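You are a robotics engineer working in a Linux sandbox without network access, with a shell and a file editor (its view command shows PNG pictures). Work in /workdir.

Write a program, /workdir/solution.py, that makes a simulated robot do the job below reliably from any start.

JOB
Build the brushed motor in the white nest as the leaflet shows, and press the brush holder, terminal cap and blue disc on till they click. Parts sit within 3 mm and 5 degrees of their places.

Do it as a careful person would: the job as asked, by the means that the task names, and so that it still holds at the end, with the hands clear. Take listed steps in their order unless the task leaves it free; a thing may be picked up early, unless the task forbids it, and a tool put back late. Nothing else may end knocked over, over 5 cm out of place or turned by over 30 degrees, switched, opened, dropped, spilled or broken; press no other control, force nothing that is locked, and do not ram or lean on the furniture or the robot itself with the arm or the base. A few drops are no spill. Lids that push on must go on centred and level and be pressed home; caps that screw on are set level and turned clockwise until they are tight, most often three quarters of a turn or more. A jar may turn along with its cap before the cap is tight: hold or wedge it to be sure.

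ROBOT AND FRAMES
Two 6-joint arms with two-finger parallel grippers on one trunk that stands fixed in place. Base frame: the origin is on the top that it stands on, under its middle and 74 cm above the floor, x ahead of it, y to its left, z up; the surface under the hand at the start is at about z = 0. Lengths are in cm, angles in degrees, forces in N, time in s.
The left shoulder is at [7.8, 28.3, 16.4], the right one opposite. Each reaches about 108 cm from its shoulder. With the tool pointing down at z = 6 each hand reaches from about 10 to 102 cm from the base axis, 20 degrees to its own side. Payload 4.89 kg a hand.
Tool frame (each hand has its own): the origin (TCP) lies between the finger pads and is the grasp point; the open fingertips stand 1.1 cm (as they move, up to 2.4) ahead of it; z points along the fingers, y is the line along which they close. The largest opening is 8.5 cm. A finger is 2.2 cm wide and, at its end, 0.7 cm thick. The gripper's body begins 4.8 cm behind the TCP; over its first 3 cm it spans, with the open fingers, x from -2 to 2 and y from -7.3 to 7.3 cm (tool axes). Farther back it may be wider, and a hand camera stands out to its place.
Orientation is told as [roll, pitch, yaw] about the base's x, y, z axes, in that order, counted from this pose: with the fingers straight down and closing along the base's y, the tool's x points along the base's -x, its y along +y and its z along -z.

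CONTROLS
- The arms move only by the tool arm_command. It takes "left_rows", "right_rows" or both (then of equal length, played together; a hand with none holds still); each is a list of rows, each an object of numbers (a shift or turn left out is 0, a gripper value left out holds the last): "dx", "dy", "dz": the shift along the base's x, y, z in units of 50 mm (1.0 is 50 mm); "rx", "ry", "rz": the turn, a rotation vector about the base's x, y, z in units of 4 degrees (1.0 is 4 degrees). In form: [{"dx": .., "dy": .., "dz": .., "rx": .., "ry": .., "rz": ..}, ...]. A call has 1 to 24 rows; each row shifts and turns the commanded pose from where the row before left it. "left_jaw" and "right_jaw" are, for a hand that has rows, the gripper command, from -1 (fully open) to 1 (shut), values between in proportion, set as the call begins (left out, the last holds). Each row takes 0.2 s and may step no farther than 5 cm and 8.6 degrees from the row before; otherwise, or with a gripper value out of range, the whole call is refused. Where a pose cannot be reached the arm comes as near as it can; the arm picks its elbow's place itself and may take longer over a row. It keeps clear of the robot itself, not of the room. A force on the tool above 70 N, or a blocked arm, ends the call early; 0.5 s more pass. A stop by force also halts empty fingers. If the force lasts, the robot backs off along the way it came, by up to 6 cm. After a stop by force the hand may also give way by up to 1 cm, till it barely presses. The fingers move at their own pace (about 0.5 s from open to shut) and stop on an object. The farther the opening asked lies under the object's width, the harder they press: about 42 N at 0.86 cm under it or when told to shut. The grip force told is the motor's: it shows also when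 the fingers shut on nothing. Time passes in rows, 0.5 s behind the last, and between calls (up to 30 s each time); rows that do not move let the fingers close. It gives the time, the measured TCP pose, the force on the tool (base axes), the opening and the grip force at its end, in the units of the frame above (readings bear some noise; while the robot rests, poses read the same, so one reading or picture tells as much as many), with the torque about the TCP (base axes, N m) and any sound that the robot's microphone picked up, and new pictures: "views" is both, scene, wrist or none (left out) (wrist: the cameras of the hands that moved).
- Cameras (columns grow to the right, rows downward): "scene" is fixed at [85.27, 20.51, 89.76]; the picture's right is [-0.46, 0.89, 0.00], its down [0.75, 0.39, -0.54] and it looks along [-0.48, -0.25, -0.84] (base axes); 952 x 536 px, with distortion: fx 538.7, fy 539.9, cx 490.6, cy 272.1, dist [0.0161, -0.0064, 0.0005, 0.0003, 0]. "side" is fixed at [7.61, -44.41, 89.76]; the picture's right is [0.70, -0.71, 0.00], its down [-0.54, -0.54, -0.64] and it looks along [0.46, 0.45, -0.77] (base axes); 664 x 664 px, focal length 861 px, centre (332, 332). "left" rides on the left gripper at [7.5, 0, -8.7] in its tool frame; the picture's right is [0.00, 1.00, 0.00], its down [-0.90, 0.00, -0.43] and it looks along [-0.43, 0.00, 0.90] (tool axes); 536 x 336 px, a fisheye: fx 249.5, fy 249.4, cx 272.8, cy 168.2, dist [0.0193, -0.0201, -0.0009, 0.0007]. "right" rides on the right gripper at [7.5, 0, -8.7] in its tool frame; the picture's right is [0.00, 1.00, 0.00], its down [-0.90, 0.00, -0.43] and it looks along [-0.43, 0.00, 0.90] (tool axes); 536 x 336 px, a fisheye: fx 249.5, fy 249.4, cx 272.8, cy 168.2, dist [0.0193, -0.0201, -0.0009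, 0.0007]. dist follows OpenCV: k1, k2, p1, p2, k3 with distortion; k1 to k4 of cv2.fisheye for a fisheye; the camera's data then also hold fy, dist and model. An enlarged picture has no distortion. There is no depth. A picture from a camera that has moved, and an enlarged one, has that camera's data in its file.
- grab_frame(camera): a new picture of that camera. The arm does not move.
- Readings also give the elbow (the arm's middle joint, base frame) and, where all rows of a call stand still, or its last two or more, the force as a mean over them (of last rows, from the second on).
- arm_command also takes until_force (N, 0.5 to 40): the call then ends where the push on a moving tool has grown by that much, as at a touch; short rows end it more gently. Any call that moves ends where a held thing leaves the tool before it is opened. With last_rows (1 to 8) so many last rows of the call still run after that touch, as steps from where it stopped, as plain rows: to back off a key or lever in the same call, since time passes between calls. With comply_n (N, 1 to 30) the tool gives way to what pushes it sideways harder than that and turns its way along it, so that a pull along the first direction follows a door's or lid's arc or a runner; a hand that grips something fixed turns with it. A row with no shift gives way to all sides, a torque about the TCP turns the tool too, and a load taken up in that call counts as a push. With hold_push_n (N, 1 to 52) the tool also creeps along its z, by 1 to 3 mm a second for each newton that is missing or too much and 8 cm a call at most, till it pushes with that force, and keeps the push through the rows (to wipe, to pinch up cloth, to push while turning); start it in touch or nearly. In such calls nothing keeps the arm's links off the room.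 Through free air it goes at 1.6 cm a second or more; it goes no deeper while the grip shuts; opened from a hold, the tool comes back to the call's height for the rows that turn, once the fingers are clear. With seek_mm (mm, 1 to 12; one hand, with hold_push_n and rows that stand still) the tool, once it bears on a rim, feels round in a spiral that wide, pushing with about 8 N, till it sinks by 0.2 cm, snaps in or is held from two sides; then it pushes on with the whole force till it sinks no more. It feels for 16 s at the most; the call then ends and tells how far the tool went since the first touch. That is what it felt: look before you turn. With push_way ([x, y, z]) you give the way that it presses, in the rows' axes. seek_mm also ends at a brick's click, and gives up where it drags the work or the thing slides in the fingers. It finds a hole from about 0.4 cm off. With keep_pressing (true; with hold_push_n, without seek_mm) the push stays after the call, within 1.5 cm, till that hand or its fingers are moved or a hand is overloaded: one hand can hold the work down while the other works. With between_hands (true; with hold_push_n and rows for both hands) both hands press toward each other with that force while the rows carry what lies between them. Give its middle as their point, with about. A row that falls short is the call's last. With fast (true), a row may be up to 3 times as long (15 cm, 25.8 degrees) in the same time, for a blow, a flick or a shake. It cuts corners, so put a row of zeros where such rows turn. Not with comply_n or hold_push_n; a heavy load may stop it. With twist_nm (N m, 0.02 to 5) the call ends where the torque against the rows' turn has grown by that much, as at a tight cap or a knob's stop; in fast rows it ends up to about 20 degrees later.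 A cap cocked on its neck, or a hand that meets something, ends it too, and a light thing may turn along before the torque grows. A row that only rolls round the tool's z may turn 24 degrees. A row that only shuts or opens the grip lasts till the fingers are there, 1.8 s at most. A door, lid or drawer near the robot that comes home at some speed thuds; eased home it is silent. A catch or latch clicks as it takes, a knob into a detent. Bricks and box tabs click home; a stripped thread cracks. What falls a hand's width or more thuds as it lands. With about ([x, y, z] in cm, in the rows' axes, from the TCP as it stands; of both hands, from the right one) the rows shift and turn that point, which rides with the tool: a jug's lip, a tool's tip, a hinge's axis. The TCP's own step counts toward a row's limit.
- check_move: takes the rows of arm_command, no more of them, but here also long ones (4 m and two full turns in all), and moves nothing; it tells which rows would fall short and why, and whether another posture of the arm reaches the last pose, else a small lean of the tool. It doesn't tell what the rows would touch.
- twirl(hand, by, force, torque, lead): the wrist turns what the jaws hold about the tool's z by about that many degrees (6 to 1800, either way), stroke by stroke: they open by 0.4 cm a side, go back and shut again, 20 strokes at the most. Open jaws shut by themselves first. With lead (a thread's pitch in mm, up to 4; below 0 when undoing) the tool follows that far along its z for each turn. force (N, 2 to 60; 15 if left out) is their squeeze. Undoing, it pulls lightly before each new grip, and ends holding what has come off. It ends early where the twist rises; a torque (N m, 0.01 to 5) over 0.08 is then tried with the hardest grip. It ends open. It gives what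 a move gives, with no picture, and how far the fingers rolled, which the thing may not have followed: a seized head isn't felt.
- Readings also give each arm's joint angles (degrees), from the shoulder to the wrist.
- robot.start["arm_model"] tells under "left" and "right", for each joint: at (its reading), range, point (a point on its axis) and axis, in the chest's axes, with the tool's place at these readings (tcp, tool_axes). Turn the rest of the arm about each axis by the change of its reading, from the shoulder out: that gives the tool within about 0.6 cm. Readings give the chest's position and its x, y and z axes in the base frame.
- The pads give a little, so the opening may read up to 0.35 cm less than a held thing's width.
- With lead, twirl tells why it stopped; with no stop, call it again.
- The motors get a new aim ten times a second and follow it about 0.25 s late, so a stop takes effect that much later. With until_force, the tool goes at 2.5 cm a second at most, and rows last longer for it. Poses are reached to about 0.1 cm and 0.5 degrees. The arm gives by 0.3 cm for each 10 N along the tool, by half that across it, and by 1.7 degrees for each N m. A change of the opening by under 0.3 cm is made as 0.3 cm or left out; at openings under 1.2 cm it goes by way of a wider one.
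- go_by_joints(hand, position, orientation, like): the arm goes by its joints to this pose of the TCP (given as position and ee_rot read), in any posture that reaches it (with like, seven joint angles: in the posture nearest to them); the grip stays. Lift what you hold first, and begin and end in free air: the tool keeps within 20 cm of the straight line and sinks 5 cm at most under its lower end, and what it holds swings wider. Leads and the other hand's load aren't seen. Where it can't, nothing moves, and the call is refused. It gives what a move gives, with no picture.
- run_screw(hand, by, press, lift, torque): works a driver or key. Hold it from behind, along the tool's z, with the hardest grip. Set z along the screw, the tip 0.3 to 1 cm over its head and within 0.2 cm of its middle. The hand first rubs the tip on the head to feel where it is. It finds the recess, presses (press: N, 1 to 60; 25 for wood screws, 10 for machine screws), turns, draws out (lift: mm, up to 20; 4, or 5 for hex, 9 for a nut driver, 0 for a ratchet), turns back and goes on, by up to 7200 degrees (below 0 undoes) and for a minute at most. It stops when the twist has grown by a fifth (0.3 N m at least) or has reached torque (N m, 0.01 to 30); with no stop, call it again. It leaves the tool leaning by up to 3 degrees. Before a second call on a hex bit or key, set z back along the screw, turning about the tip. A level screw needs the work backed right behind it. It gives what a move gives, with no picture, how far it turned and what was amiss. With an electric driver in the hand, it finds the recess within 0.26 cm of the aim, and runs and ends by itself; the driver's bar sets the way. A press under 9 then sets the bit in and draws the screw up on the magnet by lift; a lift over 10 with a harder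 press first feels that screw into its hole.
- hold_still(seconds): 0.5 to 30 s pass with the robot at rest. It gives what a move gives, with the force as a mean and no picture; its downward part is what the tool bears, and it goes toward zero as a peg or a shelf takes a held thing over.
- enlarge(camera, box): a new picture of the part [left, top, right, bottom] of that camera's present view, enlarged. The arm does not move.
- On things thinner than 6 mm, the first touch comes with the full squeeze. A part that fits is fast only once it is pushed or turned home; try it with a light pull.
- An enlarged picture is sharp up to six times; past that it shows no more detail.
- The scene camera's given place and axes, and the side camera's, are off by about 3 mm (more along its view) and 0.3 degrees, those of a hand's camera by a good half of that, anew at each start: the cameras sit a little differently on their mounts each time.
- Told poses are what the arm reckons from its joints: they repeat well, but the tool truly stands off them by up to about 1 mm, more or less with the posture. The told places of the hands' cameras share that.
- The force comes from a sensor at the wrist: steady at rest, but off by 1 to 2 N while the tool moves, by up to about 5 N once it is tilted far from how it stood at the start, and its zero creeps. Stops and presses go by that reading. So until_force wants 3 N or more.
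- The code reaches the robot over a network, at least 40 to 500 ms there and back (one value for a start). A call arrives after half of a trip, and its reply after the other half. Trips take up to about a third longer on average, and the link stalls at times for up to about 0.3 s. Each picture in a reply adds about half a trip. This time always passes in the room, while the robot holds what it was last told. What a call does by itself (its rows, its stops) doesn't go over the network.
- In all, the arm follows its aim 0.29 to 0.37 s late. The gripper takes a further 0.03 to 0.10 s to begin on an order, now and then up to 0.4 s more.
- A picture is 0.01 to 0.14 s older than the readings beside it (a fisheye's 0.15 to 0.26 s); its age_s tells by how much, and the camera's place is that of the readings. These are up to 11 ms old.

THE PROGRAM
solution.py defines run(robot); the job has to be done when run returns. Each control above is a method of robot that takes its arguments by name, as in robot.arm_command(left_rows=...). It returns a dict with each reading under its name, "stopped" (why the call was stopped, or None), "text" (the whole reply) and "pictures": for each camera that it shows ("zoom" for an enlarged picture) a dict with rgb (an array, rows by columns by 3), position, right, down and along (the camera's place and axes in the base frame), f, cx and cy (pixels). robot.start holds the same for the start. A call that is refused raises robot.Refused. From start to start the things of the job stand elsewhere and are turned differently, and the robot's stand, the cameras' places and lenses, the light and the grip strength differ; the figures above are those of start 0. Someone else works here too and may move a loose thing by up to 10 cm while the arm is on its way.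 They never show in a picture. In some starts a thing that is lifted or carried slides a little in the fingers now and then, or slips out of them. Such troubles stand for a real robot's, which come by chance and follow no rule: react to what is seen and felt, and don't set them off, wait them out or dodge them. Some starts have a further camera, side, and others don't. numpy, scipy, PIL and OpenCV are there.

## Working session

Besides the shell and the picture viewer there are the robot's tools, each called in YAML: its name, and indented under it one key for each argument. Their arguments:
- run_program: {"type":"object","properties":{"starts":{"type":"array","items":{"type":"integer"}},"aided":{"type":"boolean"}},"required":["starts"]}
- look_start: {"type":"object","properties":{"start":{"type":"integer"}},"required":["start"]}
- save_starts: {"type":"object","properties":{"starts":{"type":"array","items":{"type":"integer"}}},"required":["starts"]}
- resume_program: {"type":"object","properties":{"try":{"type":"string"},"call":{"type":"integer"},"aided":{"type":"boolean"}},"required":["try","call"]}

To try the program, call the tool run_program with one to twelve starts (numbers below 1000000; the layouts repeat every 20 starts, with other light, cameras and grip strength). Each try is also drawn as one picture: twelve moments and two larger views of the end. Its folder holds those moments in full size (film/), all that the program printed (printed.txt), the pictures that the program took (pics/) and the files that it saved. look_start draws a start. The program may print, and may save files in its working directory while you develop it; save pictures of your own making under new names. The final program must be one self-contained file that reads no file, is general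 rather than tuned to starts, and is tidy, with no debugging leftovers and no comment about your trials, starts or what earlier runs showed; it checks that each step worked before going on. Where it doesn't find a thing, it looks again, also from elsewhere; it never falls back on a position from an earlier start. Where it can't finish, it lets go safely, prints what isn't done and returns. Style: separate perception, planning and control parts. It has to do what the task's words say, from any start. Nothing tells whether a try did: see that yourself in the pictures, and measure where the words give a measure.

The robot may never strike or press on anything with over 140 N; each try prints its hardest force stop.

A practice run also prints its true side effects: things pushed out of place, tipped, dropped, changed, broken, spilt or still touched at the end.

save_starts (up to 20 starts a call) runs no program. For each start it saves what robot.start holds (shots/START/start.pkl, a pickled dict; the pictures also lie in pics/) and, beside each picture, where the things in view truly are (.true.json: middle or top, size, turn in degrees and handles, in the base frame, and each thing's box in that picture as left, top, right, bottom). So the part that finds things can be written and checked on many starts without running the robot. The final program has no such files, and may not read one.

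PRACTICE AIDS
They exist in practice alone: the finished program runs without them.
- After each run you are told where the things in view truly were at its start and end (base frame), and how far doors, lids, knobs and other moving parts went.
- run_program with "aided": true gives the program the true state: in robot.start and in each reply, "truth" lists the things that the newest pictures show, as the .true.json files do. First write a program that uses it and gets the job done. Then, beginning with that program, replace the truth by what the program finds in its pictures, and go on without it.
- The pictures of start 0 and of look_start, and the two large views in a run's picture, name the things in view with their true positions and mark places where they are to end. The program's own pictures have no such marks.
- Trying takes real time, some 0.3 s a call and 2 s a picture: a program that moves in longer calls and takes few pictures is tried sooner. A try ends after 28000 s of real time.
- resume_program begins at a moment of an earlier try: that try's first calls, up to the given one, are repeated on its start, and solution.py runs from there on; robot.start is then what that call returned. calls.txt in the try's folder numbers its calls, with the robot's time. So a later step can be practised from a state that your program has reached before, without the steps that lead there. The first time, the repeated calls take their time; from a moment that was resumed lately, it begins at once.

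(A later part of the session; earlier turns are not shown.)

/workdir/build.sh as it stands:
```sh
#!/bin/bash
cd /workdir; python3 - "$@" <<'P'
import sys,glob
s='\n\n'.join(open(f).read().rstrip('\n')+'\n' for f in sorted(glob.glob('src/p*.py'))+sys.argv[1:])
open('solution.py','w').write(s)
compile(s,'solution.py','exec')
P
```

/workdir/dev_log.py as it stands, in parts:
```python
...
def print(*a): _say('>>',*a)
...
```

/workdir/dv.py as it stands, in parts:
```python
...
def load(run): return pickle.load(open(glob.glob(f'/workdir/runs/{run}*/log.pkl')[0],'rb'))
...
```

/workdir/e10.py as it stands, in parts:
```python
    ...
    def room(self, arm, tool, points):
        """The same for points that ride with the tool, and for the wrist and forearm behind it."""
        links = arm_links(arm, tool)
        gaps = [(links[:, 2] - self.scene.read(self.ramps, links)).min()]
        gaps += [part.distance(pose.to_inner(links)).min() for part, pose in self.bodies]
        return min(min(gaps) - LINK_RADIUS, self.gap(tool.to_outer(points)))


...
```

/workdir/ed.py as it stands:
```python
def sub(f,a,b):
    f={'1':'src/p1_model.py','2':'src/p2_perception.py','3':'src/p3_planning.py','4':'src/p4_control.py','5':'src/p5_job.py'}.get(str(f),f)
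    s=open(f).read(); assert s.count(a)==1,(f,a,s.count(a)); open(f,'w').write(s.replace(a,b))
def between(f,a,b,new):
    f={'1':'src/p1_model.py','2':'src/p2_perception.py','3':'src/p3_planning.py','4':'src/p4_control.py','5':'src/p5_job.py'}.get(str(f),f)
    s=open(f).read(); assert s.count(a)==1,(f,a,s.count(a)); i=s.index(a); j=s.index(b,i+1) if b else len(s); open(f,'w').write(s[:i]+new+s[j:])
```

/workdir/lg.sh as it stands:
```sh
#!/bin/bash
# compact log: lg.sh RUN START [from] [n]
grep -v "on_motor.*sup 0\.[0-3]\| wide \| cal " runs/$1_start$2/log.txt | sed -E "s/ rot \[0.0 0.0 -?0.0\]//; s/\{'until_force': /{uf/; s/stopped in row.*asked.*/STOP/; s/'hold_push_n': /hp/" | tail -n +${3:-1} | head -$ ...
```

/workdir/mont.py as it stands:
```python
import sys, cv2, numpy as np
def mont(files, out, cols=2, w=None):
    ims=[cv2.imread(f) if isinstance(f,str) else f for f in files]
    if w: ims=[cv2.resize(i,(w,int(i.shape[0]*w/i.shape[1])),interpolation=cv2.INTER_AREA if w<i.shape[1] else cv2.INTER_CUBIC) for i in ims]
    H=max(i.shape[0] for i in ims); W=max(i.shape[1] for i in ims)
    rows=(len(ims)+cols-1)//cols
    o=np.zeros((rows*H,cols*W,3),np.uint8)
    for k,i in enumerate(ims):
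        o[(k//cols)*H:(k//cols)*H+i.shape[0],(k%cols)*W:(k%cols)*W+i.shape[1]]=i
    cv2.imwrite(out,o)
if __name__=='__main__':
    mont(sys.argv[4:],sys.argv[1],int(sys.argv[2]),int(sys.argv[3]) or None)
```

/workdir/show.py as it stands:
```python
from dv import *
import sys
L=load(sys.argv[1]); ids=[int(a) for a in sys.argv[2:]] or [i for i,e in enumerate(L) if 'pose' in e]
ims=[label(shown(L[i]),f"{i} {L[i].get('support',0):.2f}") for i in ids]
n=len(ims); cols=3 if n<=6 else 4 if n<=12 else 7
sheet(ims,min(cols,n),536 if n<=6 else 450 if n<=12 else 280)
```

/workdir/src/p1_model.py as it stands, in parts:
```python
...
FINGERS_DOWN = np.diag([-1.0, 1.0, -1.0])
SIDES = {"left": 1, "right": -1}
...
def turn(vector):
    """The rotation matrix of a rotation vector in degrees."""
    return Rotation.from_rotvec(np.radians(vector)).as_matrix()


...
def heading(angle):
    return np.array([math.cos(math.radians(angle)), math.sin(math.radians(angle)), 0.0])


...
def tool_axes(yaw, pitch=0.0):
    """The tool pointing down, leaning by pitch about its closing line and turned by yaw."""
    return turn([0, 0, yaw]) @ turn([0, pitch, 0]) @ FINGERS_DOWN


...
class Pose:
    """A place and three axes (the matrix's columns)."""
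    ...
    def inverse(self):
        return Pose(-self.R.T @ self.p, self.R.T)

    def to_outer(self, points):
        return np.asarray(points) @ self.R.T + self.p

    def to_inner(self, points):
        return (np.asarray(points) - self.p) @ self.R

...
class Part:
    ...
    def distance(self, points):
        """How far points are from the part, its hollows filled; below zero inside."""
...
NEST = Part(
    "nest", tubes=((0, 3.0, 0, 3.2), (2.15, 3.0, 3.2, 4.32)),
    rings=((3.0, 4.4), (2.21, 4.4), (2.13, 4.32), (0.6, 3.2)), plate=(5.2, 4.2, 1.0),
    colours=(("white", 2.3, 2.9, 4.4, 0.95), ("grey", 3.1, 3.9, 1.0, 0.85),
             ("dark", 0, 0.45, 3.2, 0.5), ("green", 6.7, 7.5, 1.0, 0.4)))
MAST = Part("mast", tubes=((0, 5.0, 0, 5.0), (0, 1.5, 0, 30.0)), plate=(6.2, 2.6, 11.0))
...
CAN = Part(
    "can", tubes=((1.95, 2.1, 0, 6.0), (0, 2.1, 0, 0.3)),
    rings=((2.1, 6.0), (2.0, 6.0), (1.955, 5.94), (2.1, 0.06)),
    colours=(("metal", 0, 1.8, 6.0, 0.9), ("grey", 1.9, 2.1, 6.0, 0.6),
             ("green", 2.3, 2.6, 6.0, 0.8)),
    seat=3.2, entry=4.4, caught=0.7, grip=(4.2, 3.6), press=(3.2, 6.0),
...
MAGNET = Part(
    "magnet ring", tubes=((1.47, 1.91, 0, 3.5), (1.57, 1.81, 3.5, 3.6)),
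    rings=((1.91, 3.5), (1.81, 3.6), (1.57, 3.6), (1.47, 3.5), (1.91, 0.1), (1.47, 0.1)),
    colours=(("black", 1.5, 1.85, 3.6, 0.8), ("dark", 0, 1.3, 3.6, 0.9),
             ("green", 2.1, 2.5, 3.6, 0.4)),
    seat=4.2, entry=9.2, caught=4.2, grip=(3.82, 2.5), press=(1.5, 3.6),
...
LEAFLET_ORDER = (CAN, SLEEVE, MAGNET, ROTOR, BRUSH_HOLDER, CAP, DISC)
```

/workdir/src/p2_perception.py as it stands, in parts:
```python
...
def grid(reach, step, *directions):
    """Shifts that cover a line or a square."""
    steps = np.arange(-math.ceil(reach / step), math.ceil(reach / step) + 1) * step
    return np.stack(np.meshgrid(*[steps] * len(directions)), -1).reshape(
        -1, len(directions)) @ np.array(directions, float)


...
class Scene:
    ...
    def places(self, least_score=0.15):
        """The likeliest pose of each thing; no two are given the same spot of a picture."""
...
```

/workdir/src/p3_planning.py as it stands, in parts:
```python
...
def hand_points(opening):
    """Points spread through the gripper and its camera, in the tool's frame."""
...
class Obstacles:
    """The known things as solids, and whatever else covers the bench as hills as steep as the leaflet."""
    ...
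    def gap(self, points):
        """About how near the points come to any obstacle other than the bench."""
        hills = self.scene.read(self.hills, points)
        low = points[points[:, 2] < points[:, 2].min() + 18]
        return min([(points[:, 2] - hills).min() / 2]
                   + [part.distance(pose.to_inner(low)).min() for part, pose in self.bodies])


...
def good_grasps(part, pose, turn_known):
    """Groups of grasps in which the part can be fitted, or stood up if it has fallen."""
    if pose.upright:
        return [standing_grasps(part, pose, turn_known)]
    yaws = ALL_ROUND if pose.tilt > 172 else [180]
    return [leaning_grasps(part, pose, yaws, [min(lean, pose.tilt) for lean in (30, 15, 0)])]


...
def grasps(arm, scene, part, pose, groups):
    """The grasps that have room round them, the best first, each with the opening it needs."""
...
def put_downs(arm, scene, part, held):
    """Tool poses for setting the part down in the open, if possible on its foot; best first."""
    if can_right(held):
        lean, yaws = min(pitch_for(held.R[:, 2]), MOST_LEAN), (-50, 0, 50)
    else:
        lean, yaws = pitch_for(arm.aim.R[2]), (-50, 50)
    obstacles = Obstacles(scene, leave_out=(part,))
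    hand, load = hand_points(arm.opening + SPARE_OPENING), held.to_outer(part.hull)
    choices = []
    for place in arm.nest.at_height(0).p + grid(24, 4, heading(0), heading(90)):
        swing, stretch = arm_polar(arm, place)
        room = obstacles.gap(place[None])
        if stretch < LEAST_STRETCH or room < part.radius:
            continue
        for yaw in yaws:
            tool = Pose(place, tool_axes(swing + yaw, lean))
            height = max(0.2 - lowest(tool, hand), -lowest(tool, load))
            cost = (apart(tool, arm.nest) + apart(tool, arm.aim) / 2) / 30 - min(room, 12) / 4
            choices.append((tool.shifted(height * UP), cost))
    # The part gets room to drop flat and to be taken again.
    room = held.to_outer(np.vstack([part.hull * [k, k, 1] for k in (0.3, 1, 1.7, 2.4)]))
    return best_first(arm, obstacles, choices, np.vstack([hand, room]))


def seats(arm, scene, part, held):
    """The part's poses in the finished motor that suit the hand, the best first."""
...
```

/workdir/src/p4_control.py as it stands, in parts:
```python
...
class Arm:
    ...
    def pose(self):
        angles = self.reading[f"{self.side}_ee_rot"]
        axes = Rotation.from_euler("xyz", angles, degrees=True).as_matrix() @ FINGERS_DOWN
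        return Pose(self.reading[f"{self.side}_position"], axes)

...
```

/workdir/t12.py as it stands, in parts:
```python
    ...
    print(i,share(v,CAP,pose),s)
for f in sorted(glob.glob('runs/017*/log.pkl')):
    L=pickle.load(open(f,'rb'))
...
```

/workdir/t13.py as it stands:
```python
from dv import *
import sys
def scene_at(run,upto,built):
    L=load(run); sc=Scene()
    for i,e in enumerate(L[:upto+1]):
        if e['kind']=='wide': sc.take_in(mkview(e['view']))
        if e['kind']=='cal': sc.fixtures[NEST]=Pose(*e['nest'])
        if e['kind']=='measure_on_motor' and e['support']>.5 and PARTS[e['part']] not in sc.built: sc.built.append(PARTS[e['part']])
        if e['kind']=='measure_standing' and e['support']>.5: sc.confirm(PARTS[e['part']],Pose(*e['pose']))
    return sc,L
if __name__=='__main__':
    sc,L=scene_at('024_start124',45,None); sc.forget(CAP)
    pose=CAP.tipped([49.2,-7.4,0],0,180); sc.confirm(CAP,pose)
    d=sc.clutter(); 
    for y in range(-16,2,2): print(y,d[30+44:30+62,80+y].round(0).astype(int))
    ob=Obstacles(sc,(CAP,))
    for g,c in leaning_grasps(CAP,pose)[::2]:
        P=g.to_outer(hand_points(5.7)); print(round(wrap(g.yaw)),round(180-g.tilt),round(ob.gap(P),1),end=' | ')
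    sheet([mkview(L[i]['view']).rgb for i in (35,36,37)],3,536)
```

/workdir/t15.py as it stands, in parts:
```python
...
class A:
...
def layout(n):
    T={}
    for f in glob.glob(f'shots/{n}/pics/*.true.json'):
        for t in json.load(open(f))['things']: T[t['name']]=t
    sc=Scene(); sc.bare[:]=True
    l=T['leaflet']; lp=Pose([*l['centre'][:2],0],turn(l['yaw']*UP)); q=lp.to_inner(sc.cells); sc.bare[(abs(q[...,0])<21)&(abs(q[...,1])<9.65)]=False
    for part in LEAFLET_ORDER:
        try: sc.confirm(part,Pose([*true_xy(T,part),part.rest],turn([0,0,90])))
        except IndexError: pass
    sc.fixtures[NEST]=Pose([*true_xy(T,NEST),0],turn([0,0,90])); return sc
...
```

run_program:
  starts: [15]
  aided: true

```text
start 15: the program ran to its end; ended at 11 s after 11 calls; force stops 0; side effects: none; picture: runs/027_start15/film.png
truly, at the start (base frame, cm): large motor can middle [14.9, 24.0, 3.0], turned -66.0 degrees; flux sleeve middle [23.2, 22.0, 1.6], turned -145.0 degrees; ferrite magnet ring middle [9.0, -9.2, 1.8], turned 69.0 degrees; large wound rotor middle [17.0, -9.0, 6.3], turned -90.0 degrees; brush holder middle [20.0, -19.7, 0.8], turned 93.0 degrees; terminal cap middle [25.1, -27.6, 0.8], turned -164.0 degrees; speed sensor disc middle [0.0, 11.7, 0.7], turned -19.0 degrees; parts bin middle [45.5, 53.0, 3.0], turned -93.0 degrees; leaflet middle [39.4, 16.0, 13.3], turned -91.0 degrees; parts bin middle [45.5, -43.0, 3.0], turned -87.0 degrees
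truly, at the end (base frame, cm): large motor can middle [14.9, 24.0, 3.0], turned -66.0 degrees; flux sleeve middle [23.2, 22.0, 1.6], turned -145.0 degrees; ferrite magnet ring middle [9.0, -9.2, 1.8], turned 69.0 degrees; large wound rotor middle [17.0, -9.0, 6.3], turned -90.0 degrees; brush holder middle [20.0, -19.7, 0.8], turned 93.0 degrees; terminal cap middle [25.1, -27.6, 0.8], turned -164.0 degrees; speed sensor disc middle [0.0, 11.7, 0.7], turned -19.0 degrees; leaflet middle [39.4, 16.0, 13.3], turned -91.0 degrees
[0, 12, 3] 2.5 right hand would fall short: row 3 (row 3: the arm would meet the robot's body; short by 14.0 cm and 0.0 degrees; no clear posture reaches the last pose from here; it does with the tool turned by [-15.0, 2.0, 0.0] degrees about the base axes)
[-3, 10, 3] 0.7 right hand would fall short: row 2, 3 (row 2: the arm would meet the robot's body; short by 1.5 cm and 0.0 degrees; no clear posture reaches the last pose from here; it does with the tool turned by [-23.0, -19.0, 0.0] degrees about the base axes)
[-8, 8, 3] 2.1 right hand would fall short: row 2, 3 (row 2: the arm would meet the robot's body; short by 6.4 cm and 0.0 degrees; no clear posture reaches the last pose from here; it does with the tool turned by [0.0, 15.0, 0.0] degrees about the base axes)
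[-10, 12, 3] 2.5 right hand would fall short: row 2, 3 (row 2: the arm would meet the robot's body; short by 8.6 cm and 0.0 degrees; no clear posture reaches the last pose from here; it does with the tool turned by [-15.0, -1.0, 0.0] degrees about the base axes)
[9, 8, 3] 6.0 every row is in reach
[6, 0, 14] 6.0 right hand would fall short: row 3 (row 3: the arm would meet the robot's body; short by 4.3 cm and 0.0 degrees; no clear posture reaches the last pose from here; it does with the tool turned by [-7.0, 13.0, 0.0] degrees about the base axes)
[3, 0, 20] 3.0 right hand would fall short: row 2, 3 (row 2: the arm would meet the robot's body; short by 2.2 cm and 0.0 degrees; no clear posture reaches the last pose from here)
[2, 17, 3] 7.1 every row is in reach
```

```bash
cd /workdir && python3 - <<'E'
from ed import *
sub(3,'''        gaps += [part.distance(pose.to_inner(links)).min() for part, pose in self.bodies]
''','''        gaps += [part.distance(pose.to_inner(links)).min() for part, pose in self.bodies
                 if part is not MAST]  # the robot keeps its links off that by itself
''')
E
python3 t15.py > /tmp/new.txt; diff /tmp/old.txt /tmp/new.txt | cut -c1-200
cat > t18.py <<'E'
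from t13 import *
from t15 import A
import time,json
print('front edges',sorted(round(t['centre'][0]-9.65) for n in range(20) for t in [[t for f in glob.glob(f'shots/{n}/pics/*.true.json') for t in json.load(open(f))['things'] if t['name']=='leaflet'][0]]))
sc,L=scene_at('026_start6',87,None); ob=Obstacles(sc,(MAGNET,)); a=A('right',sc.fixtures[NEST])
t=Pose([15.02,24.88,3.05],tool_axes(21,75)); print('bad put-down',ob.gap(t.to_outer(hand_points(5.3))),ob.room(a,t,hand_points(5.3)))
room=Obstacles.room
for run in sorted(glob.glob('runs/024*')+glob.glob('runs/017*')):
    run=run[5:]; L=load(run); up=[i for i,e in enumerate(L) if e['kind']=='cal'][0]
    sc,_=scene_at(run,up,None); out=[]
    held=Pose([0,0,0],tool_axes(0,-30)).inverse()@Pose([1.5,0,-1.5],turn([0,-90,0]))
    for side in SIDES:
        a=A(side,sc.fixtures[NEST]); r=[]
        for f in (lambda s,arm,t,p:s.gap(t.to_outer(p)),room):
            Obstacles.room=f
            n=[len(grasps(a,sc,p,sc.places()[p],good_grasps(p,sc.places()[p],False),[])) for p in LEAFLET_ORDER if p in sc.places()]
            t0=time.time(); n.append(len(seats(a,sc,CAN,Pose([0,0,5.8],FINGERS_DOWN)))); n.append(len(put_downs(a,sc,MAGNET,held))); r.append(n)
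        out.append(f"{side[0]} {'same' if r[0][:-1]==r[1][:-1] else r} put {r[0][-1]}->{r[1][-1]} {time.time()-t0:.1f}s")
    print(run,*out,flush=True)
E
timeout 560 python3 t18.py
```

```text
front edges [30, 32, 34, 38, 39, 40, 40, 41, 41, 42, 48, 49, 50, 51, 51, 53, 53, 54, 56, 56]
bad put-down 3.249585900251955 -10.284087508700022
017_start10 l same put 33->32 0.3s r same put 30->29 0.5s
017_start11 l same put 42->22 0.4s r same put 21->16 0.4s
017_start12 l same put 65->60 0.4s r same put 105->88 0.5s
017_start13 l same put 24->15 0.3s r same put 15->10 0.5s
017_start14 l same put 32->26 0.3s r same put 34->27 0.5s
017_start15 l same put 27->19 0.3s r same put 8->5 0.4s
017_start4 l same put 74->61 0.5s r same put 77->64 0.4s
017_start5 l same put 29->25 0.3s r same put 23->21 0.4s
017_start6 l same put 33->31 0.3s r same put 42->32 0.4s
017_start7 l same put 95->77 0.5s r same put 74->62 0.5s
017_start8 l same put 53->44 0.6s r same put 98->82 0.5s
017_start9 l same put 83->72 0.6s r same put 73->65 0.5s
024_start116 l same put 73->65 0.5s r same put 113->101 0.5s
024_start117 l same put 50->38 0.5s r same put 84->62 0.8s
024_start118 l same put 78->64 0.4s r same put 38->32 0.6s
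024_start119 l same put 119->105 0.5s r same put 147->122 0.5s
024_start120 l same put 86->68 0.4s r same put 84->77 0.4s
024_start121 l same put 12->8 0.3s r same put 39->17 0.6s
024_start122 l same put 18->15 0.3s r same put 17->10 0.4s
024_start123 l same put 126->113 0.5s r same put 77->74 0.5s
024_start124 l same put 71->59 0.7s r same put 77->63 0.7s
024_start125 l same put 27->23 0.4s r same put 22->20 0.5s
024_start126 l same put 31->26 0.4s r same put 35->29 0.5s
024_start127 l same put 94->77 0.6s r same put 76->65 0.6s
```

```bash
cd /workdir && python3 - <<'E'
from ed import *
sub(3,"MOST_LEAN), (-50, 0, 50)","MOST_LEAN), (-60, -30, 0, 30, 60)")
sub(3,"grid(24, 4, heading(0)","grid(28, 4, heading(0)")
E
grep -H "left the tool\|slipped" runs/01[1-7]*/log.txt runs/02*/log.txt | grep -v ">>" | sed -E 's/stopped in row ([0-9]+).*/row \1/' | cut -c6-100
./build.sh dev_log.py dev_tip.py dev_awk.py
```

```text
011_start0/log.txt:   t129 r [30.13 4.78 15.08] yaw 53 o 0.0 F [-0.5 -0.1 0.9]  row 8
016_start3/log.txt:   t247 r [41.99 -18.92 20.37] yaw 15 o 0.0 F [0.7 0.1 -0.3]  row 5
016_start3/log.txt:   t359 r [37.09 -4.93 12.70] yaw 90 o 3.04 F [-0.1 0.0 1.0]  row 2
017_start10/log.txt:   t95 r [24.52 22.38 13.09] yaw 60 o 0.0 F [-0.4 0.6 0.2]  row 11
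017_start11/log.txt:   t157 r [28.48 9.13 14.78] yaw 60 o 0.0 F [0.8 -0.1 -0.3]  row 5
024_start121/log.txt:   t72 r [26.02 16.97 11.13] yaw 60 o 0.0 F [-0.3 -0.2 -0.3]  row 5
024_start121/log.txt:   t189 r [27.02 0.91 20.29] yaw 45 o 0.0 F [-0.2 -0.2 0.3]  row 5
024_start122/log.txt:   t123 r [25.78 31.50 14.71] yaw 60 o 0.0 F [-0.2 0.3 0.3]  row 5
024_start122/log.txt:   t193 r [28.14 26.70 17.75] yaw -244 o 0.0 F [-0.2 -0.1 -0.5]  row 6
024_start122/log.txt:   t488 r [21.24 34.82 14.94] yaw 74 o 0.0 F [-1.0 0.0 -0.4]  row 7
024_start124/log.txt:   t210 r [45.90 -8.82 16.58] yaw 8 o 0.0 F [0.7 0.2 -0.1]  row 7
024_start127/log.txt:   t84 r [40.46 -6.43 11.17] yaw -240 o 0.0 F [0.0 0.7 0.2]  row 5
025_start122/log.txt:   t76 r [17.56 7.17 11.26] yaw 63 o 0.0 F [-0.7 -0.1 -0.9]  row 8
025_start124/log.txt:   t78 r [31.92 -7.99 11.24] yaw 45 o 0.0 F [-0.1 -0.4 -0.4]  row 6
025_start124/log.txt:   t126 r [24.37 6.74 12.97] yaw 45 o 0.0 F [0.4 0.1 -0.4]  row 5
026_start16/log.txt:   t397 r [24.90 29.04 4.46] yaw 15 o 0.0 F [0.4 -0.1 1.0]  row 8
026_start16/log.txt:   t536 r [27.47 10.88 15.01] yaw 52 o 0.0 F [0.1 0.0 0.1]  row 10
026_start16/log.txt:   t609 r [25.34 9.29 15.71] yaw -239 o 0.0 F [0.1 0.3 -0.2]  row 5
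026_start16/log.txt:   t859 r [31.49 -0.22 16.81] yaw 43 o 0.0 F [-1.0 -0.1 -0.7]  row 5
026_start3/log.txt:   t188 r [27.00 9.57 17.97] yaw -37 o 0.0 F [-0.1 0.3 -1.2]  row 6
```

run_program:
  starts: [3,9,15,1]
  aided: true

```text
start 3: the program ran to its end; ended at 1136 s after 716 calls; force stops 0; side effects: none; picture: runs/028_start3/film.png
truly, at the start (base frame, cm): large motor can middle [25.9, 20.4, 3.0], turned 95.0 degrees; flux sleeve middle [45.4, 22.1, 1.6], turned 94.0 degrees; ferrite magnet ring middle [26.5, -5.3, 1.8], turned 80.0 degrees; large wound rotor middle [42.0, -19.0, 6.3], turned -90.0 degrees; brush holder middle [47.8, -10.1, 0.8], turned -177.0 degrees; terminal cap middle [38.2, 9.2, 0.8], turned 17.0 degrees; speed sensor disc middle [35.6, -28.1, 0.7], turned 169.0 degrees; leaflet middle [65.5, -0.1, 13.3], turned -89.0 degrees; parts bin middle [70.5, 43.0, 3.0], turned -93.0 degrees; parts bin middle [70.5, -53.0, 3.0], turned -87.0 degrees
truly, at the end (base frame, cm): large motor can middle [37.0, -5.0, 6.2], turned 146.0 degrees; flux sleeve middle [37.0, -5.0, 6.0], turned 93.0 degrees; ferrite magnet ring middle [37.0, -5.0, 6.0], turned 1.0 degrees; large wound rotor middle [37.0, -5.0, 7.2], turned 25.0 degrees; brush holder middle [37.0, -5.0, 9.6], turned -88.0 degrees; terminal cap middle [37.0, -5.0, 10.9], turned 86.0 degrees; speed sensor disc middle [37.0, -5.0, 12.6], turned -158.0 degrees; leaflet middle [65.5, -0.1, 13.3], turned -89.0 degrees
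The can needs another attempt: stopped in row 5 (right hand): the held thing left the tool; the commanded pose is now the measured one. | The can needs another attempt: stopped in row 5 (right hand): the held thing left the tool; the commanded pose is now the measured one. | The flux sleeve needs another attempt: dropped. | The magnet ring needs another attempt: dropped. | The magnet ring needs an

start 9: the program ran to its end; ended at 917 s after 601 calls; force stops 0; side effects: none; picture: runs/028_start9/film.png
truly, at the start (base frame, cm): large motor can middle [27.0, 7.1, 3.0], turned 180.0 degrees; flux sleeve middle [26.1, -12.4, 1.6], turned 13.0 degrees; ferrite magnet ring middle [20.5, -2.4, 1.8], turned 0.0 degrees; large wound rotor middle [42.0, -19.0, 6.3], turned -90.0 degrees; brush holder middle [49.3, 6.8, 0.8], turned -61.0 degrees; terminal cap middle [34.4, -30.6, 0.8], turned -49.0 degrees; speed sensor disc middle [41.6, 9.1, 0.7], turned 57.0 degrees; leaflet middle [66.1, -5.6, 13.3], turned -89.0 degrees; parts bin middle [70.5, -53.0, 3.0], turned -87.0 degrees; parts bin middle [70.5, 43.0, 3.0], turned -93.0 degrees
truly, at the end (base frame, cm): 
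The can needs another attempt: dropped. | The flux sleeve needs another attempt: dropped. | The magnet ring needs another attempt: dropped. | The rotor needs another attempt: dropped.

start 15: the program ran to its end; ended at 867 s after 654 calls; force stops 0; side effects: none; picture: runs/028_start15/film.png
truly, at the start (base frame, cm): large motor can middle [14.9, 24.0, 3.0], turned -66.0 degrees; flux sleeve middle [23.2, 22.0, 1.6], turned -145.0 degrees; ferrite magnet ring middle [9.0, -9.2, 1.8], turned 69.0 degrees; large wound rotor middle [17.0, -9.0, 6.3], turned -90.0 degrees; brush holder middle [20.0, -19.7, 0.8], turned 93.0 degrees; terminal cap middle [25.1, -27.6, 0.8], turned -164.0 degrees; speed sensor disc middle [0.0, 11.7, 0.7], turned -19.0 degrees; parts bin middle [45.5, 53.0, 3.0], turned -93.0 degrees; leaflet middle [39.4, 16.0, 13.3], turned -91.0 degrees; parts bin middle [45.5, -43.0, 3.0], turned -87.0 degrees
truly, at the end (base frame, cm): large motor can middle [12.0, 5.0, 6.2], turned -76.0 degrees; flux sleeve middle [12.0, 5.0, 6.0], turned 145.0 degrees; ferrite magnet ring middle [12.0, 4.9, 6.0], turned -36.0 degrees; large wound rotor middle [12.0, 4.9, 7.2], turned -13.0 degrees; brush holder middle [12.0, 5.0, 9.6], turned 93.0 degrees; terminal cap middle [12.0, 5.0, 10.9], turned -94.0 degrees; speed sensor disc middle [12.0, 4.9, 12.6], turned -124.0 degrees; leaflet middle [39.4, 16.0, 13.3], turned -91.0 degrees
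The can needs another attempt: dropped. | The flux sleeve needs another attempt: dropped. | The magnet ring needs another attempt: dropped. | The rotor needs another attempt: dropped.

start 1: the program ran to its end; ended at 1664 s after 1189 calls; force stops 0; side effects: none; picture: runs/028_start1/film.png
truly, at the start (base frame, cm): large motor can middle [29.6, 18.9, 3.0], turned -96.0 degrees; flux sleeve middle [2.3, 19.4, 1.6], turned 63.0 degrees; ferrite magnet ring middle [19.2, 3.9, 1.8], turned -146.0 degrees; large wound rotor middle [27.0, 1.0, 6.3], turned -90.0 degrees; brush holder middle [11.0, -4.1, 0.8], turned 175.0 degrees; terminal cap middle [24.2, -7.8, 0.8], turned -169.0 degrees; speed sensor disc middle [32.5, 11.5, 0.7], turned -118.0 degrees; leaflet middle [49.9, 7.2, 13.3], turned -84.0 degrees; parts bin middle [55.5, 63.0, 3.0], turned -93.0 degrees
truly, at the end (base frame, cm): 
The can needs another attempt: dropped. | The can needs another attempt: it was not as it had been seen. | The flux sleeve needs another attempt: dropped. | The magnet ring needs another attempt: dropped. | The magnet ring needs another attempt: it was not as it had been seen. | The magnet ring needs another attempt: it was not found where a hand can get at it. | The rotor needs another attempt: d
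```

```bash
cd /workdir && for s in 3 9 15 1; do echo "== $s"; grep ">>\|grasp \|DROP\|real" runs/028_start$s/log.txt | sed -E 's/needs another attempt//; s/; the commanded.*//; s/  grasp //; s/ right (True|False)//' | cut -c1-90 | tr '\n' ';' | cut -c1-2200; echo; tail -6 runs/028_start$s/log.txt | cut -c1-120; done
```

```text
== 3
can tilt 0 lean 0 need 0;>> The can : stopped in row 5 (right hand): the held thing left the tool;can tilt 0 lean -30 need -30;can tilt 0 lean -0 need -0;>> The can : stopped in row 5 (right hand): the held thing left the tool;can tilt 90 lean -30 need 60;can tilt 0 lean -0 need -0;flux sleeve tilt 0 lean -0 need -0;DROP flux sleeve None;>> The flux sleeve : dropped.;flux sleeve tilt 0 lean 15 need 15;flux sleeve tilt 0 lean -0 need -0;magnet ring tilt 0 lean -0 need -0;DROP magnet ring {'centre': [25.9, 2.2, 1.9], 'yaw': 140.0, 'tilt': 90};>> The magnet ring : dropped.;magnet ring tilt 90 lean 0 need 153;magnet ring tilt 90 lean -30 need 60;>> The magnet ring : stopped in row 5 (right hand): the held thing left the tool;magnet ring tilt 90 lean -30 need 60;magnet ring tilt 0 lean 0 need 0;>> The magnet ring : stopped in row 4 (right hand): the held thing left the tool;magnet ring tilt 0 lean 0 need 0;rotor tilt 0 lean 0 need 0;DROP rotor None;>> The rotor : dropped.;rotor tilt 90 lean -0 need -90;rotor tilt 90 lean -30 need 60;brush holder tilt 0 lean -30 need -30;brush holder tilt 0 lean 0 need 0;brush holder tilt 0 lean 0 need 0;terminal cap tilt 0 lean 15 need 15;terminal cap tilt 0 lean 0 need 0;blue disc tilt 0 lean -15 need -15;blue disc tilt 0 lean 0 need 0;>> The motor is built.;real 3063;

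#167 on_motor terminal cap [37.02 -4.93 10.03] d [0.00 -0.00 -0.07] rot [0.0 0.0 0.0] sup 0.98  turn 83.6
   t1128 r [36.95 -4.95 12.70] yaw 0 o 5.76 F [-0.7 0.3 0.2] {'until_force': 5} 
   t1130 r [36.95 -4.96 12.72] yaw 0 o 4.16 F [-0.6 0.0 0.4]  
#168 on_motor terminal cap [37.05 -4.90 10.00] d [0.03 0.03 -0.10] rot [0.0 0.0 0.0] sup 0.94  turn 86.8
>> The motor is built.
real 3063
== 9
can tilt 0 lean 0 need 0;DROP can {'centre': [28.2, 9.0, 2.1], 'yaw': 144.0, 'tilt': 90};>> The can : dropped.;can tilt 91 lean -0 need 181;can tilt 89 lean -30 need 59;can tilt 0 lean 0 need -0;flux sleeve tilt 0 lean 0 need 0;DROP flux sleeve None;>> The flux sleeve : dropped.;flux sleeve tilt 0 lean 30 need 30;flux sleeve tilt 0 lean -0 need 0;magnet ring tilt 0 lean -0 need 0;DROP magnet ring {'centre': [21.0, -2.6, 1.8], 'yaw': 7.0, 'tilt': 0};>> The magnet ring : dropped.;magnet ring tilt 0 lean -30 need -30;magnet ring tilt 0 lean -0 need 0;rotor tilt 0 lean 0 need -0;DROP rotor {'centre': [32.0, -12.3, 1.4], 'yaw': -68.0, 'tilt': 90};>> The rotor : dropped.;rotor tilt 90 lean -0 need -90;rotor tilt 89 lean -15 need 74;brush holder tilt 0 lean -15 need -15;brush holder tilt 0 lean -0 need -0;brush holder tilt 0 lean 0 need 0;terminal cap tilt 0 lean 30 need 30;terminal cap tilt 0 lean 0 need 0;blue disc tilt 0 lean -30 need -30;blue disc tilt 0 lean -0 need 0;>> The motor is built.;real 2550;

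#134 on_motor terminal cap [36.93 -5.01 9.99] d [0.00 -0.01 -0.11] rot [0.0 0.0 0.0] sup 0.97  turn 83.3
   t910 r [36.91 -5.01 12.66] yaw 0 o 5.76 F [0.3 0.5 0.9] {'until_force': 5} 
   t911 r [36.88 -5.01 12.69] yaw 0 o 4.16 F [1.1 0.0 0.8]  
#135 on_motor terminal cap [36.93 -4.98 10.02] d [0.00 0.02 -0.08] rot [0.0 0.0 0.0] sup 0.96  turn 85.6
>> The motor is built.
real 2550
== 15
can tilt 0 lean 0 need 0;DROP can {'centre': [-1.1, 17.7, 3.0], 'yaw': -109.0, 'tilt': 0};>> The can : dropped.;can tilt 0 lean -30 need -30;can tilt 0 lean -0 need -0;flux sleeve tilt 0 lean -0 need 0;DROP flux sleeve {'centre': [22.3, 10.0, 1.6], 'yaw': 135.0, 'tilt': 180};>> The flux sleeve : dropped.;flux sleeve tilt 0 lean 15 need 15;flux sleeve tilt 0 lean 0 need 0;magnet ring tilt 0 lean 0 need 0;DROP magnet ring {'centre': [16.2, -25.2, 1.9], 'yaw': 108.0, 'tilt': 90};>> The magnet ring : dropped.;magnet ring tilt 90 lean -15 need 117;magnet ring tilt 90 lean 0 need 90;magnet ring tilt 0 lean -0 need -0;rotor tilt 0 lean -0 need -0;DROP rotor {'centre': [27.0, 5.2, 1.3], 'yaw': 3.0, 'tilt': 92};>> The rotor : dropped.;rotor tilt 93 lean 0 need -93;rotor tilt 92 lean 0 need 92;brush holder tilt 0 lean -30 need -30;brush holder tilt 0 lean -0 need -0;brush holder tilt 0 lean 0 need -0;terminal cap tilt 0 lean 15 need 15;terminal cap tilt 0 lean 0 need 0;blue disc tilt 0 lean -15 need -15;blue disc tilt 0 lean -0 need -0;>> The motor is built.;real 2520;

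#132 on_motor terminal cap [12.08 5.00 10.05] d [0.03 -0.04 -0.05] rot [0.0 0.0 0.0] sup 0.92  turn 83.6
   t859 r [12.09 4.96 12.74] yaw 0 o 5.72 F [0.2 0.1 0.4] {'until_force': 5} 
   t861 r [12.09 4.96 12.75] yaw -0 o 4.16 F [-0.1 -1.0 3.2]  
#133 on_motor terminal cap [12.10 5.02 10.07] d [0.05 -0.02 -0.03] rot [0.0 0.0 0.0] sup 0.91  turn 86.2
>> The motor is built.
real 2520
== 1
can tilt 0 lean 0 need 0;DROP can {'centre': [29.5, 12.4, 2.1], 'yaw': 12.0, 'tilt': 90};>> The can : dropped.;can tilt 90 lean 15 need -75;>> The can : it was not as it had been seen.;can tilt 90 lean -30 need 60;can tilt 0 lean 0 need 0;flux sleeve tilt 0 lean 0 need 0;DROP flux sleeve {'centre': [10.9, 21.0, 1.6], 'yaw': 178.0, 'tilt': 180};>> The flux sleeve : dropped.;flux sleeve tilt 0 lean -15 need -15;flux sleeve tilt 0 lean -0 need -0;magnet ring tilt 0 lean -0 need 0;DROP magnet ring {'centre': [6.0, 19.1, 1.9], 'yaw': -65.0, 'tilt': 90};>> The magnet ring : dropped.;>> The magnet ring : it was not as it had been seen.;magnet ring tilt 90 lean -0 need -90;>> The magnet ring : it was not found where a hand can get at it.;magnet ring tilt 90 lean -30 need 60;magnet ring tilt 0 lean 0 need 0;rotor tilt 0 lean 0 need 0;DROP rotor None;>> The rotor : dropped.;>> The rotor : it was not as it had been seen.;>> The rotor : it was not found where a hand can get at it.;>> The rotor : it was not found where a hand can get at it.;>> The rotor : it was not found where a hand can get at it.;>> The rotor : it was not found where a hand can get at it.;>> The rotor : it was not found where a hand can get at it.;>> The rotor : it was not found where a hand can get at it.;>> The rotor : it was not found where a hand can get at it.;>> The rotor : it was not found where a hand can get at it.;>> Stopped: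 the rotor could not be fitted.;>> Not done: the rotor is not fitted.;>> Not done: the brush holder is not fitted.;>> Not done: the terminal cap is not fitted.;>> Not done: the blue disc is not fitted.;real 4302;


>> Not done: the rotor is not fitted.
>> Not done: the brush holder is not fitted.
>> Not done: the terminal cap is not fitted.
>> Not done: the blue disc is not fitted.
real 4302
```

```bash
cd /workdir && ./lg.sh 028 1 | awk '/DROP magnet/{f=1} f' | cut -c1-140 | head -60; python3 mont.py pics/m.png 3 640 runs/028_start1/film/0[6-8]*
```

```text
DROP magnet ring {'centre': [6.0, 19.1, 1.9], 'yaw': -65.0, 'tilt': 90}
>> The magnet ring needs another attempt: dropped.
#62 standing magnet ring [18.61 3.05 0.00] d [-0.56 -0.77 0.00] sup 0.07 like 0.00
  found 0.79@[6 19]t90 0.76@[6 19]t92 0.37@[6 18]t0 0.31@[6 19]t0 0.31@[6 19]t0 0.29@[8 51]t91 0.23@[54 -49]t0 0.22@[12 40]t0
#73 fallen magnet ring [6.1 19.0 1.9] t90 y-155 -> [6.0 19.0 1.9] t90 y-155 sup 0.83
#74 fallen magnet ring [6.0 19.0 1.9] t90 y-155 -> None sup 0.07
>> The magnet ring needs another attempt: it was not as it had been seen.
#76 fallen magnet ring [6.0 19.0 1.9] t90 y-155 -> None sup 0.06
  found 0.79@[15 24]t92 0.70@[15 24]t89 0.30@[15 23]t0 0.29@[15 24]t0 0.26@[15 24]t0 0.26@[15 24]t0 0.22@[11 36]t0 0.19@[2 38]t0
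#87 fallen magnet ring [14.9 23.6 1.9] t92 y-124 -> [15.0 23.7 1.9] t90 y-125 sup 0.86
#88 fallen magnet ring [15.0 23.7 1.9] t90 y-125 -> [15.0 23.7 1.9] t90 y-124 sup 0.88
   t602 r [15.00 23.61 3.35] yaw -124 o 5.29 F [0.4 0.9 0.2] {uf5} 
   t604 r [15.00 23.60 3.36] yaw -125 o 3.75 F [0.8 0.4 0.6]  
  grasp magnet ring tilt 90 lean -0 need -90 right False
   t614 r [6.04 18.84 3.35] yaw -233 o 3.75 F [-0.2 0.2 1.8] {uf4} 
  found 0.41@[6 19]t0 0.34@[8 16]t0 0.26@[7 19]t0 0.22@[54 -49]t0 0.22@[11 -36]t0 0.21@[6 19]t0 0.20@[12 40]t0 0.19@[6 -34]t0
#95 standing magnet ring [6.05 18.71 0.00] d [0.00 -0.03 0.00] sup 0.16 like 0.99
>> The magnet ring needs another attempt: it was not found where a hand can get at it.
  found 0.81@[6 18]t89 0.73@[6 19]t92 0.23@[25 -10]t0 0.21@[2 -38]t0 0.18@[-3 1]t0 0.15@[10 -36]t0 0.14@[6 19]t0 0.14@[61 -21]t0
#112 fallen magnet ring [6.1 18.3 1.9] t89 y128 -> [6.0 18.6 1.9] t90 y127 sup 0.79
#113 fallen magnet ring [6.0 18.6 1.9] t90 y127 -> [6.0 18.6 1.9] t90 y127 sup 0.74
   t984 r [5.56 19.24 3.10] yaw -53 o 5.24 F [-1.2 -0.2 0.3] {uf5} 
   t986 r [5.56 19.24 3.11] yaw -53 o 3.81 F [-1.0 -0.4 0.8]  
  grasp magnet ring tilt 90 lean -30 need 60 right True
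   t998 r [5.96 18.93 2.51] yaw 48 o 3.81 F [-0.4 0.2 0.6] {uf4} 
#115 standing magnet ring [5.17 17.98 0.00] d [-0.02 0.03 0.00] sup 0.96 like 1.00
#116 standing magnet ring [5.19 17.98 0.00] d [0.02 -0.01 0.00] sup 0.82 like 0.99
   t1016 r [5.19 18.00 4.74] yaw 75 o 5.29 F [-1.1 0.1 1.3] {uf5} 
   t1018 r [5.20 17.99 4.75] yaw 75 o 3.81 F [-0.8 0.1 1.2]  
  grasp magnet ring tilt 0 lean 0 need 0 right True
#117 held magnet ring [-0.02 -0.05 4.75] d [-0.04 -0.06 0.00] rot [-0.0 -0.1 0.0] sup 0.81 
#118 held magnet ring [-0.04 -0.04 4.77] d [-0.02 0.00 0.02] rot [-0.1 -0.2 -0.0] sup 0.85 
   t1027 r [21.90 14.91 11.60] yaw 60 o 3.81 F [0.3 0.1 0.6] {uf8} 
#119 on_motor magnet ring [21.97 14.84 4.26] d [-0.03 -0.07 0.06] sup 0.73 
#120 standing rotor [26.97 0.90 0.60] d [0.05 0.07 0.00] sup 0.72 like 0.98
#121 standing rotor [26.98 0.89 0.60] d [0.01 -0.01 0.00] sup 0.74 like 0.98
   t1041 r [27.03 0.90 10.98] yaw 45 o 2.73 F [-0.3 -0.9 -0.2] {uf5} 
   t1042 r [27.04 0.90 10.97] yaw 45 o 1.19 F [0.4 -0.3 -0.2]  
  grasp rotor tilt 0 lean 0 need 0 right True
#122 held rotor [-0.04 0.11 10.22] d [-0.07 0.04 -0.15] rot [-0.9 -0.6 -0.0] sup 0.75 
   t1057 r [18.94 0.87 17.97] yaw 56 o 0.0 F [0.0 0.0 -0.0]  
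DROP rotor None
>> The rotor needs another attempt: dropped.
  found 0.59@[25 3]t91 0.21@[26 1]t0 0.21@[22 -0]t90 0.14@[21 16]t0 0.13@[22 -0]t91 0.07@[27 1]t0 0.06@[23 -1]t0 0.04@[23 15]t0
#137 fallen rotor [22.2 -0.5 1.4] t90 y-125 -> [22.2 -0.4 1.4] t92 y-126 sup 0.35
#138 fallen rotor [22.2 -0.4 1.4] t92 y-126 -> None sup 0.27
>> The rotor needs another attempt: it was not as it had been seen.
#140 fallen rotor [22.2 -0.4 1.4] t92 y-126 -> None sup 0.28
  found 0.68@[25 3]t89 0.59@[25 3]t90 0.19@[26 1]t0 0.13@[21 15]t0 0.07@[22 -0]t90 0.04@[22 -0]t92 0.03@[22 -1]t90 0.02@[25 3]t0
>> The rotor needs another attempt: it was not found where a hand can get at it.
  found 0.21@[25 3]t90 0.19@[26 1]t0 0.18@[25 3]t90 0.13@[21 15]t0 0.12@[21 15]t0 0.07@[22 -0]t90 0.07@[22 -0]t90 0.06@[26 1]t0
>> The rotor needs another attempt: it was not found where a hand can get at it.
  found 0.21@[26 0]t0 0.16@[21 15]t0 0.13@[21 15]t0 0.12@[21 15]t0 0.07@[22 -0]t90 0.07@[22 -0]t90 0.07@[22 -0]t91 0.06@[25 3]t90
>> The rotor needs another attempt: it was not found where a hand can get at it.
  found 0.18@[26 1]t0 0.16@[21 15]t0 0.13@[21 15]t0 0.12@[21 15]t0 0.11@[21 15]t0 0.07@[22 -0]t91 0.07@[22 -0]t90 0.07@[22 -0]t90
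>> The rotor needs another attempt: it was not found where a hand can get at it.
  found 0.20@[26 1]t0 0.16@[21 15]t0 0.13@[21 15]t0 0.13@[21 15]t0 0.12@[21 15]t0 0.11@[22 -1]t90 0.11@[21 15]t0 0.07@[22 -0]t91
>> The rotor needs another attempt: it was not found where a hand can get at it.
  found 0.21@[26 1]t0 0.16@[21 15]t0 0.14@[21 15]t0 0.13@[21 15]t0 0.13@[21 15]t0 0.12@[21 15]t0 0.11@[22 -1]t90 0.11@[21 15]t0
>> The rotor needs another attempt: it was not found where a hand can get at it.
```

View /workdir/pics/m.png

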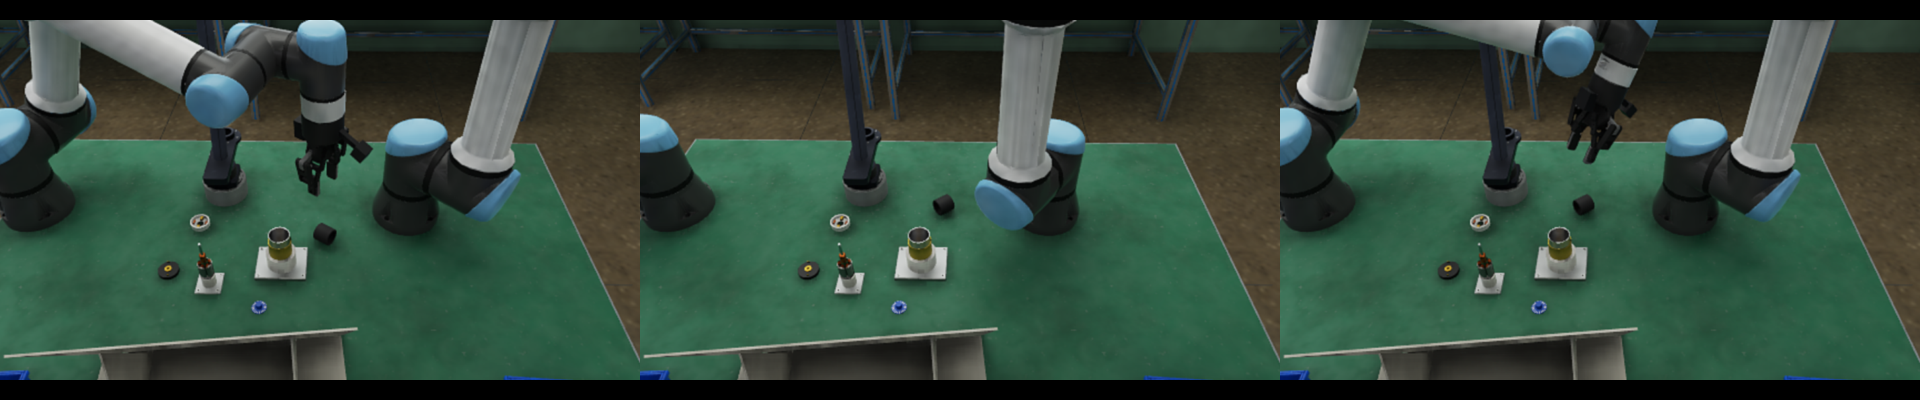

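```bash
cd /workdir && python3 show.py 028_start1 123 137 138; python3 - <<'E'
import cv2,glob,numpy as np
a=cv2.imread('/workdir/pics/m.png'); f=sorted(glob.glob('/workdir/runs/028_start1/film/*'))[-2]; b=cv2.imread(f)
b=b[120:420,200:500]; b=cv2.resize(b,(536,536)); cv2.imwrite('/workdir/pics/m.png',np.hstack([a,b]))
E
```

```text
(no output)
```

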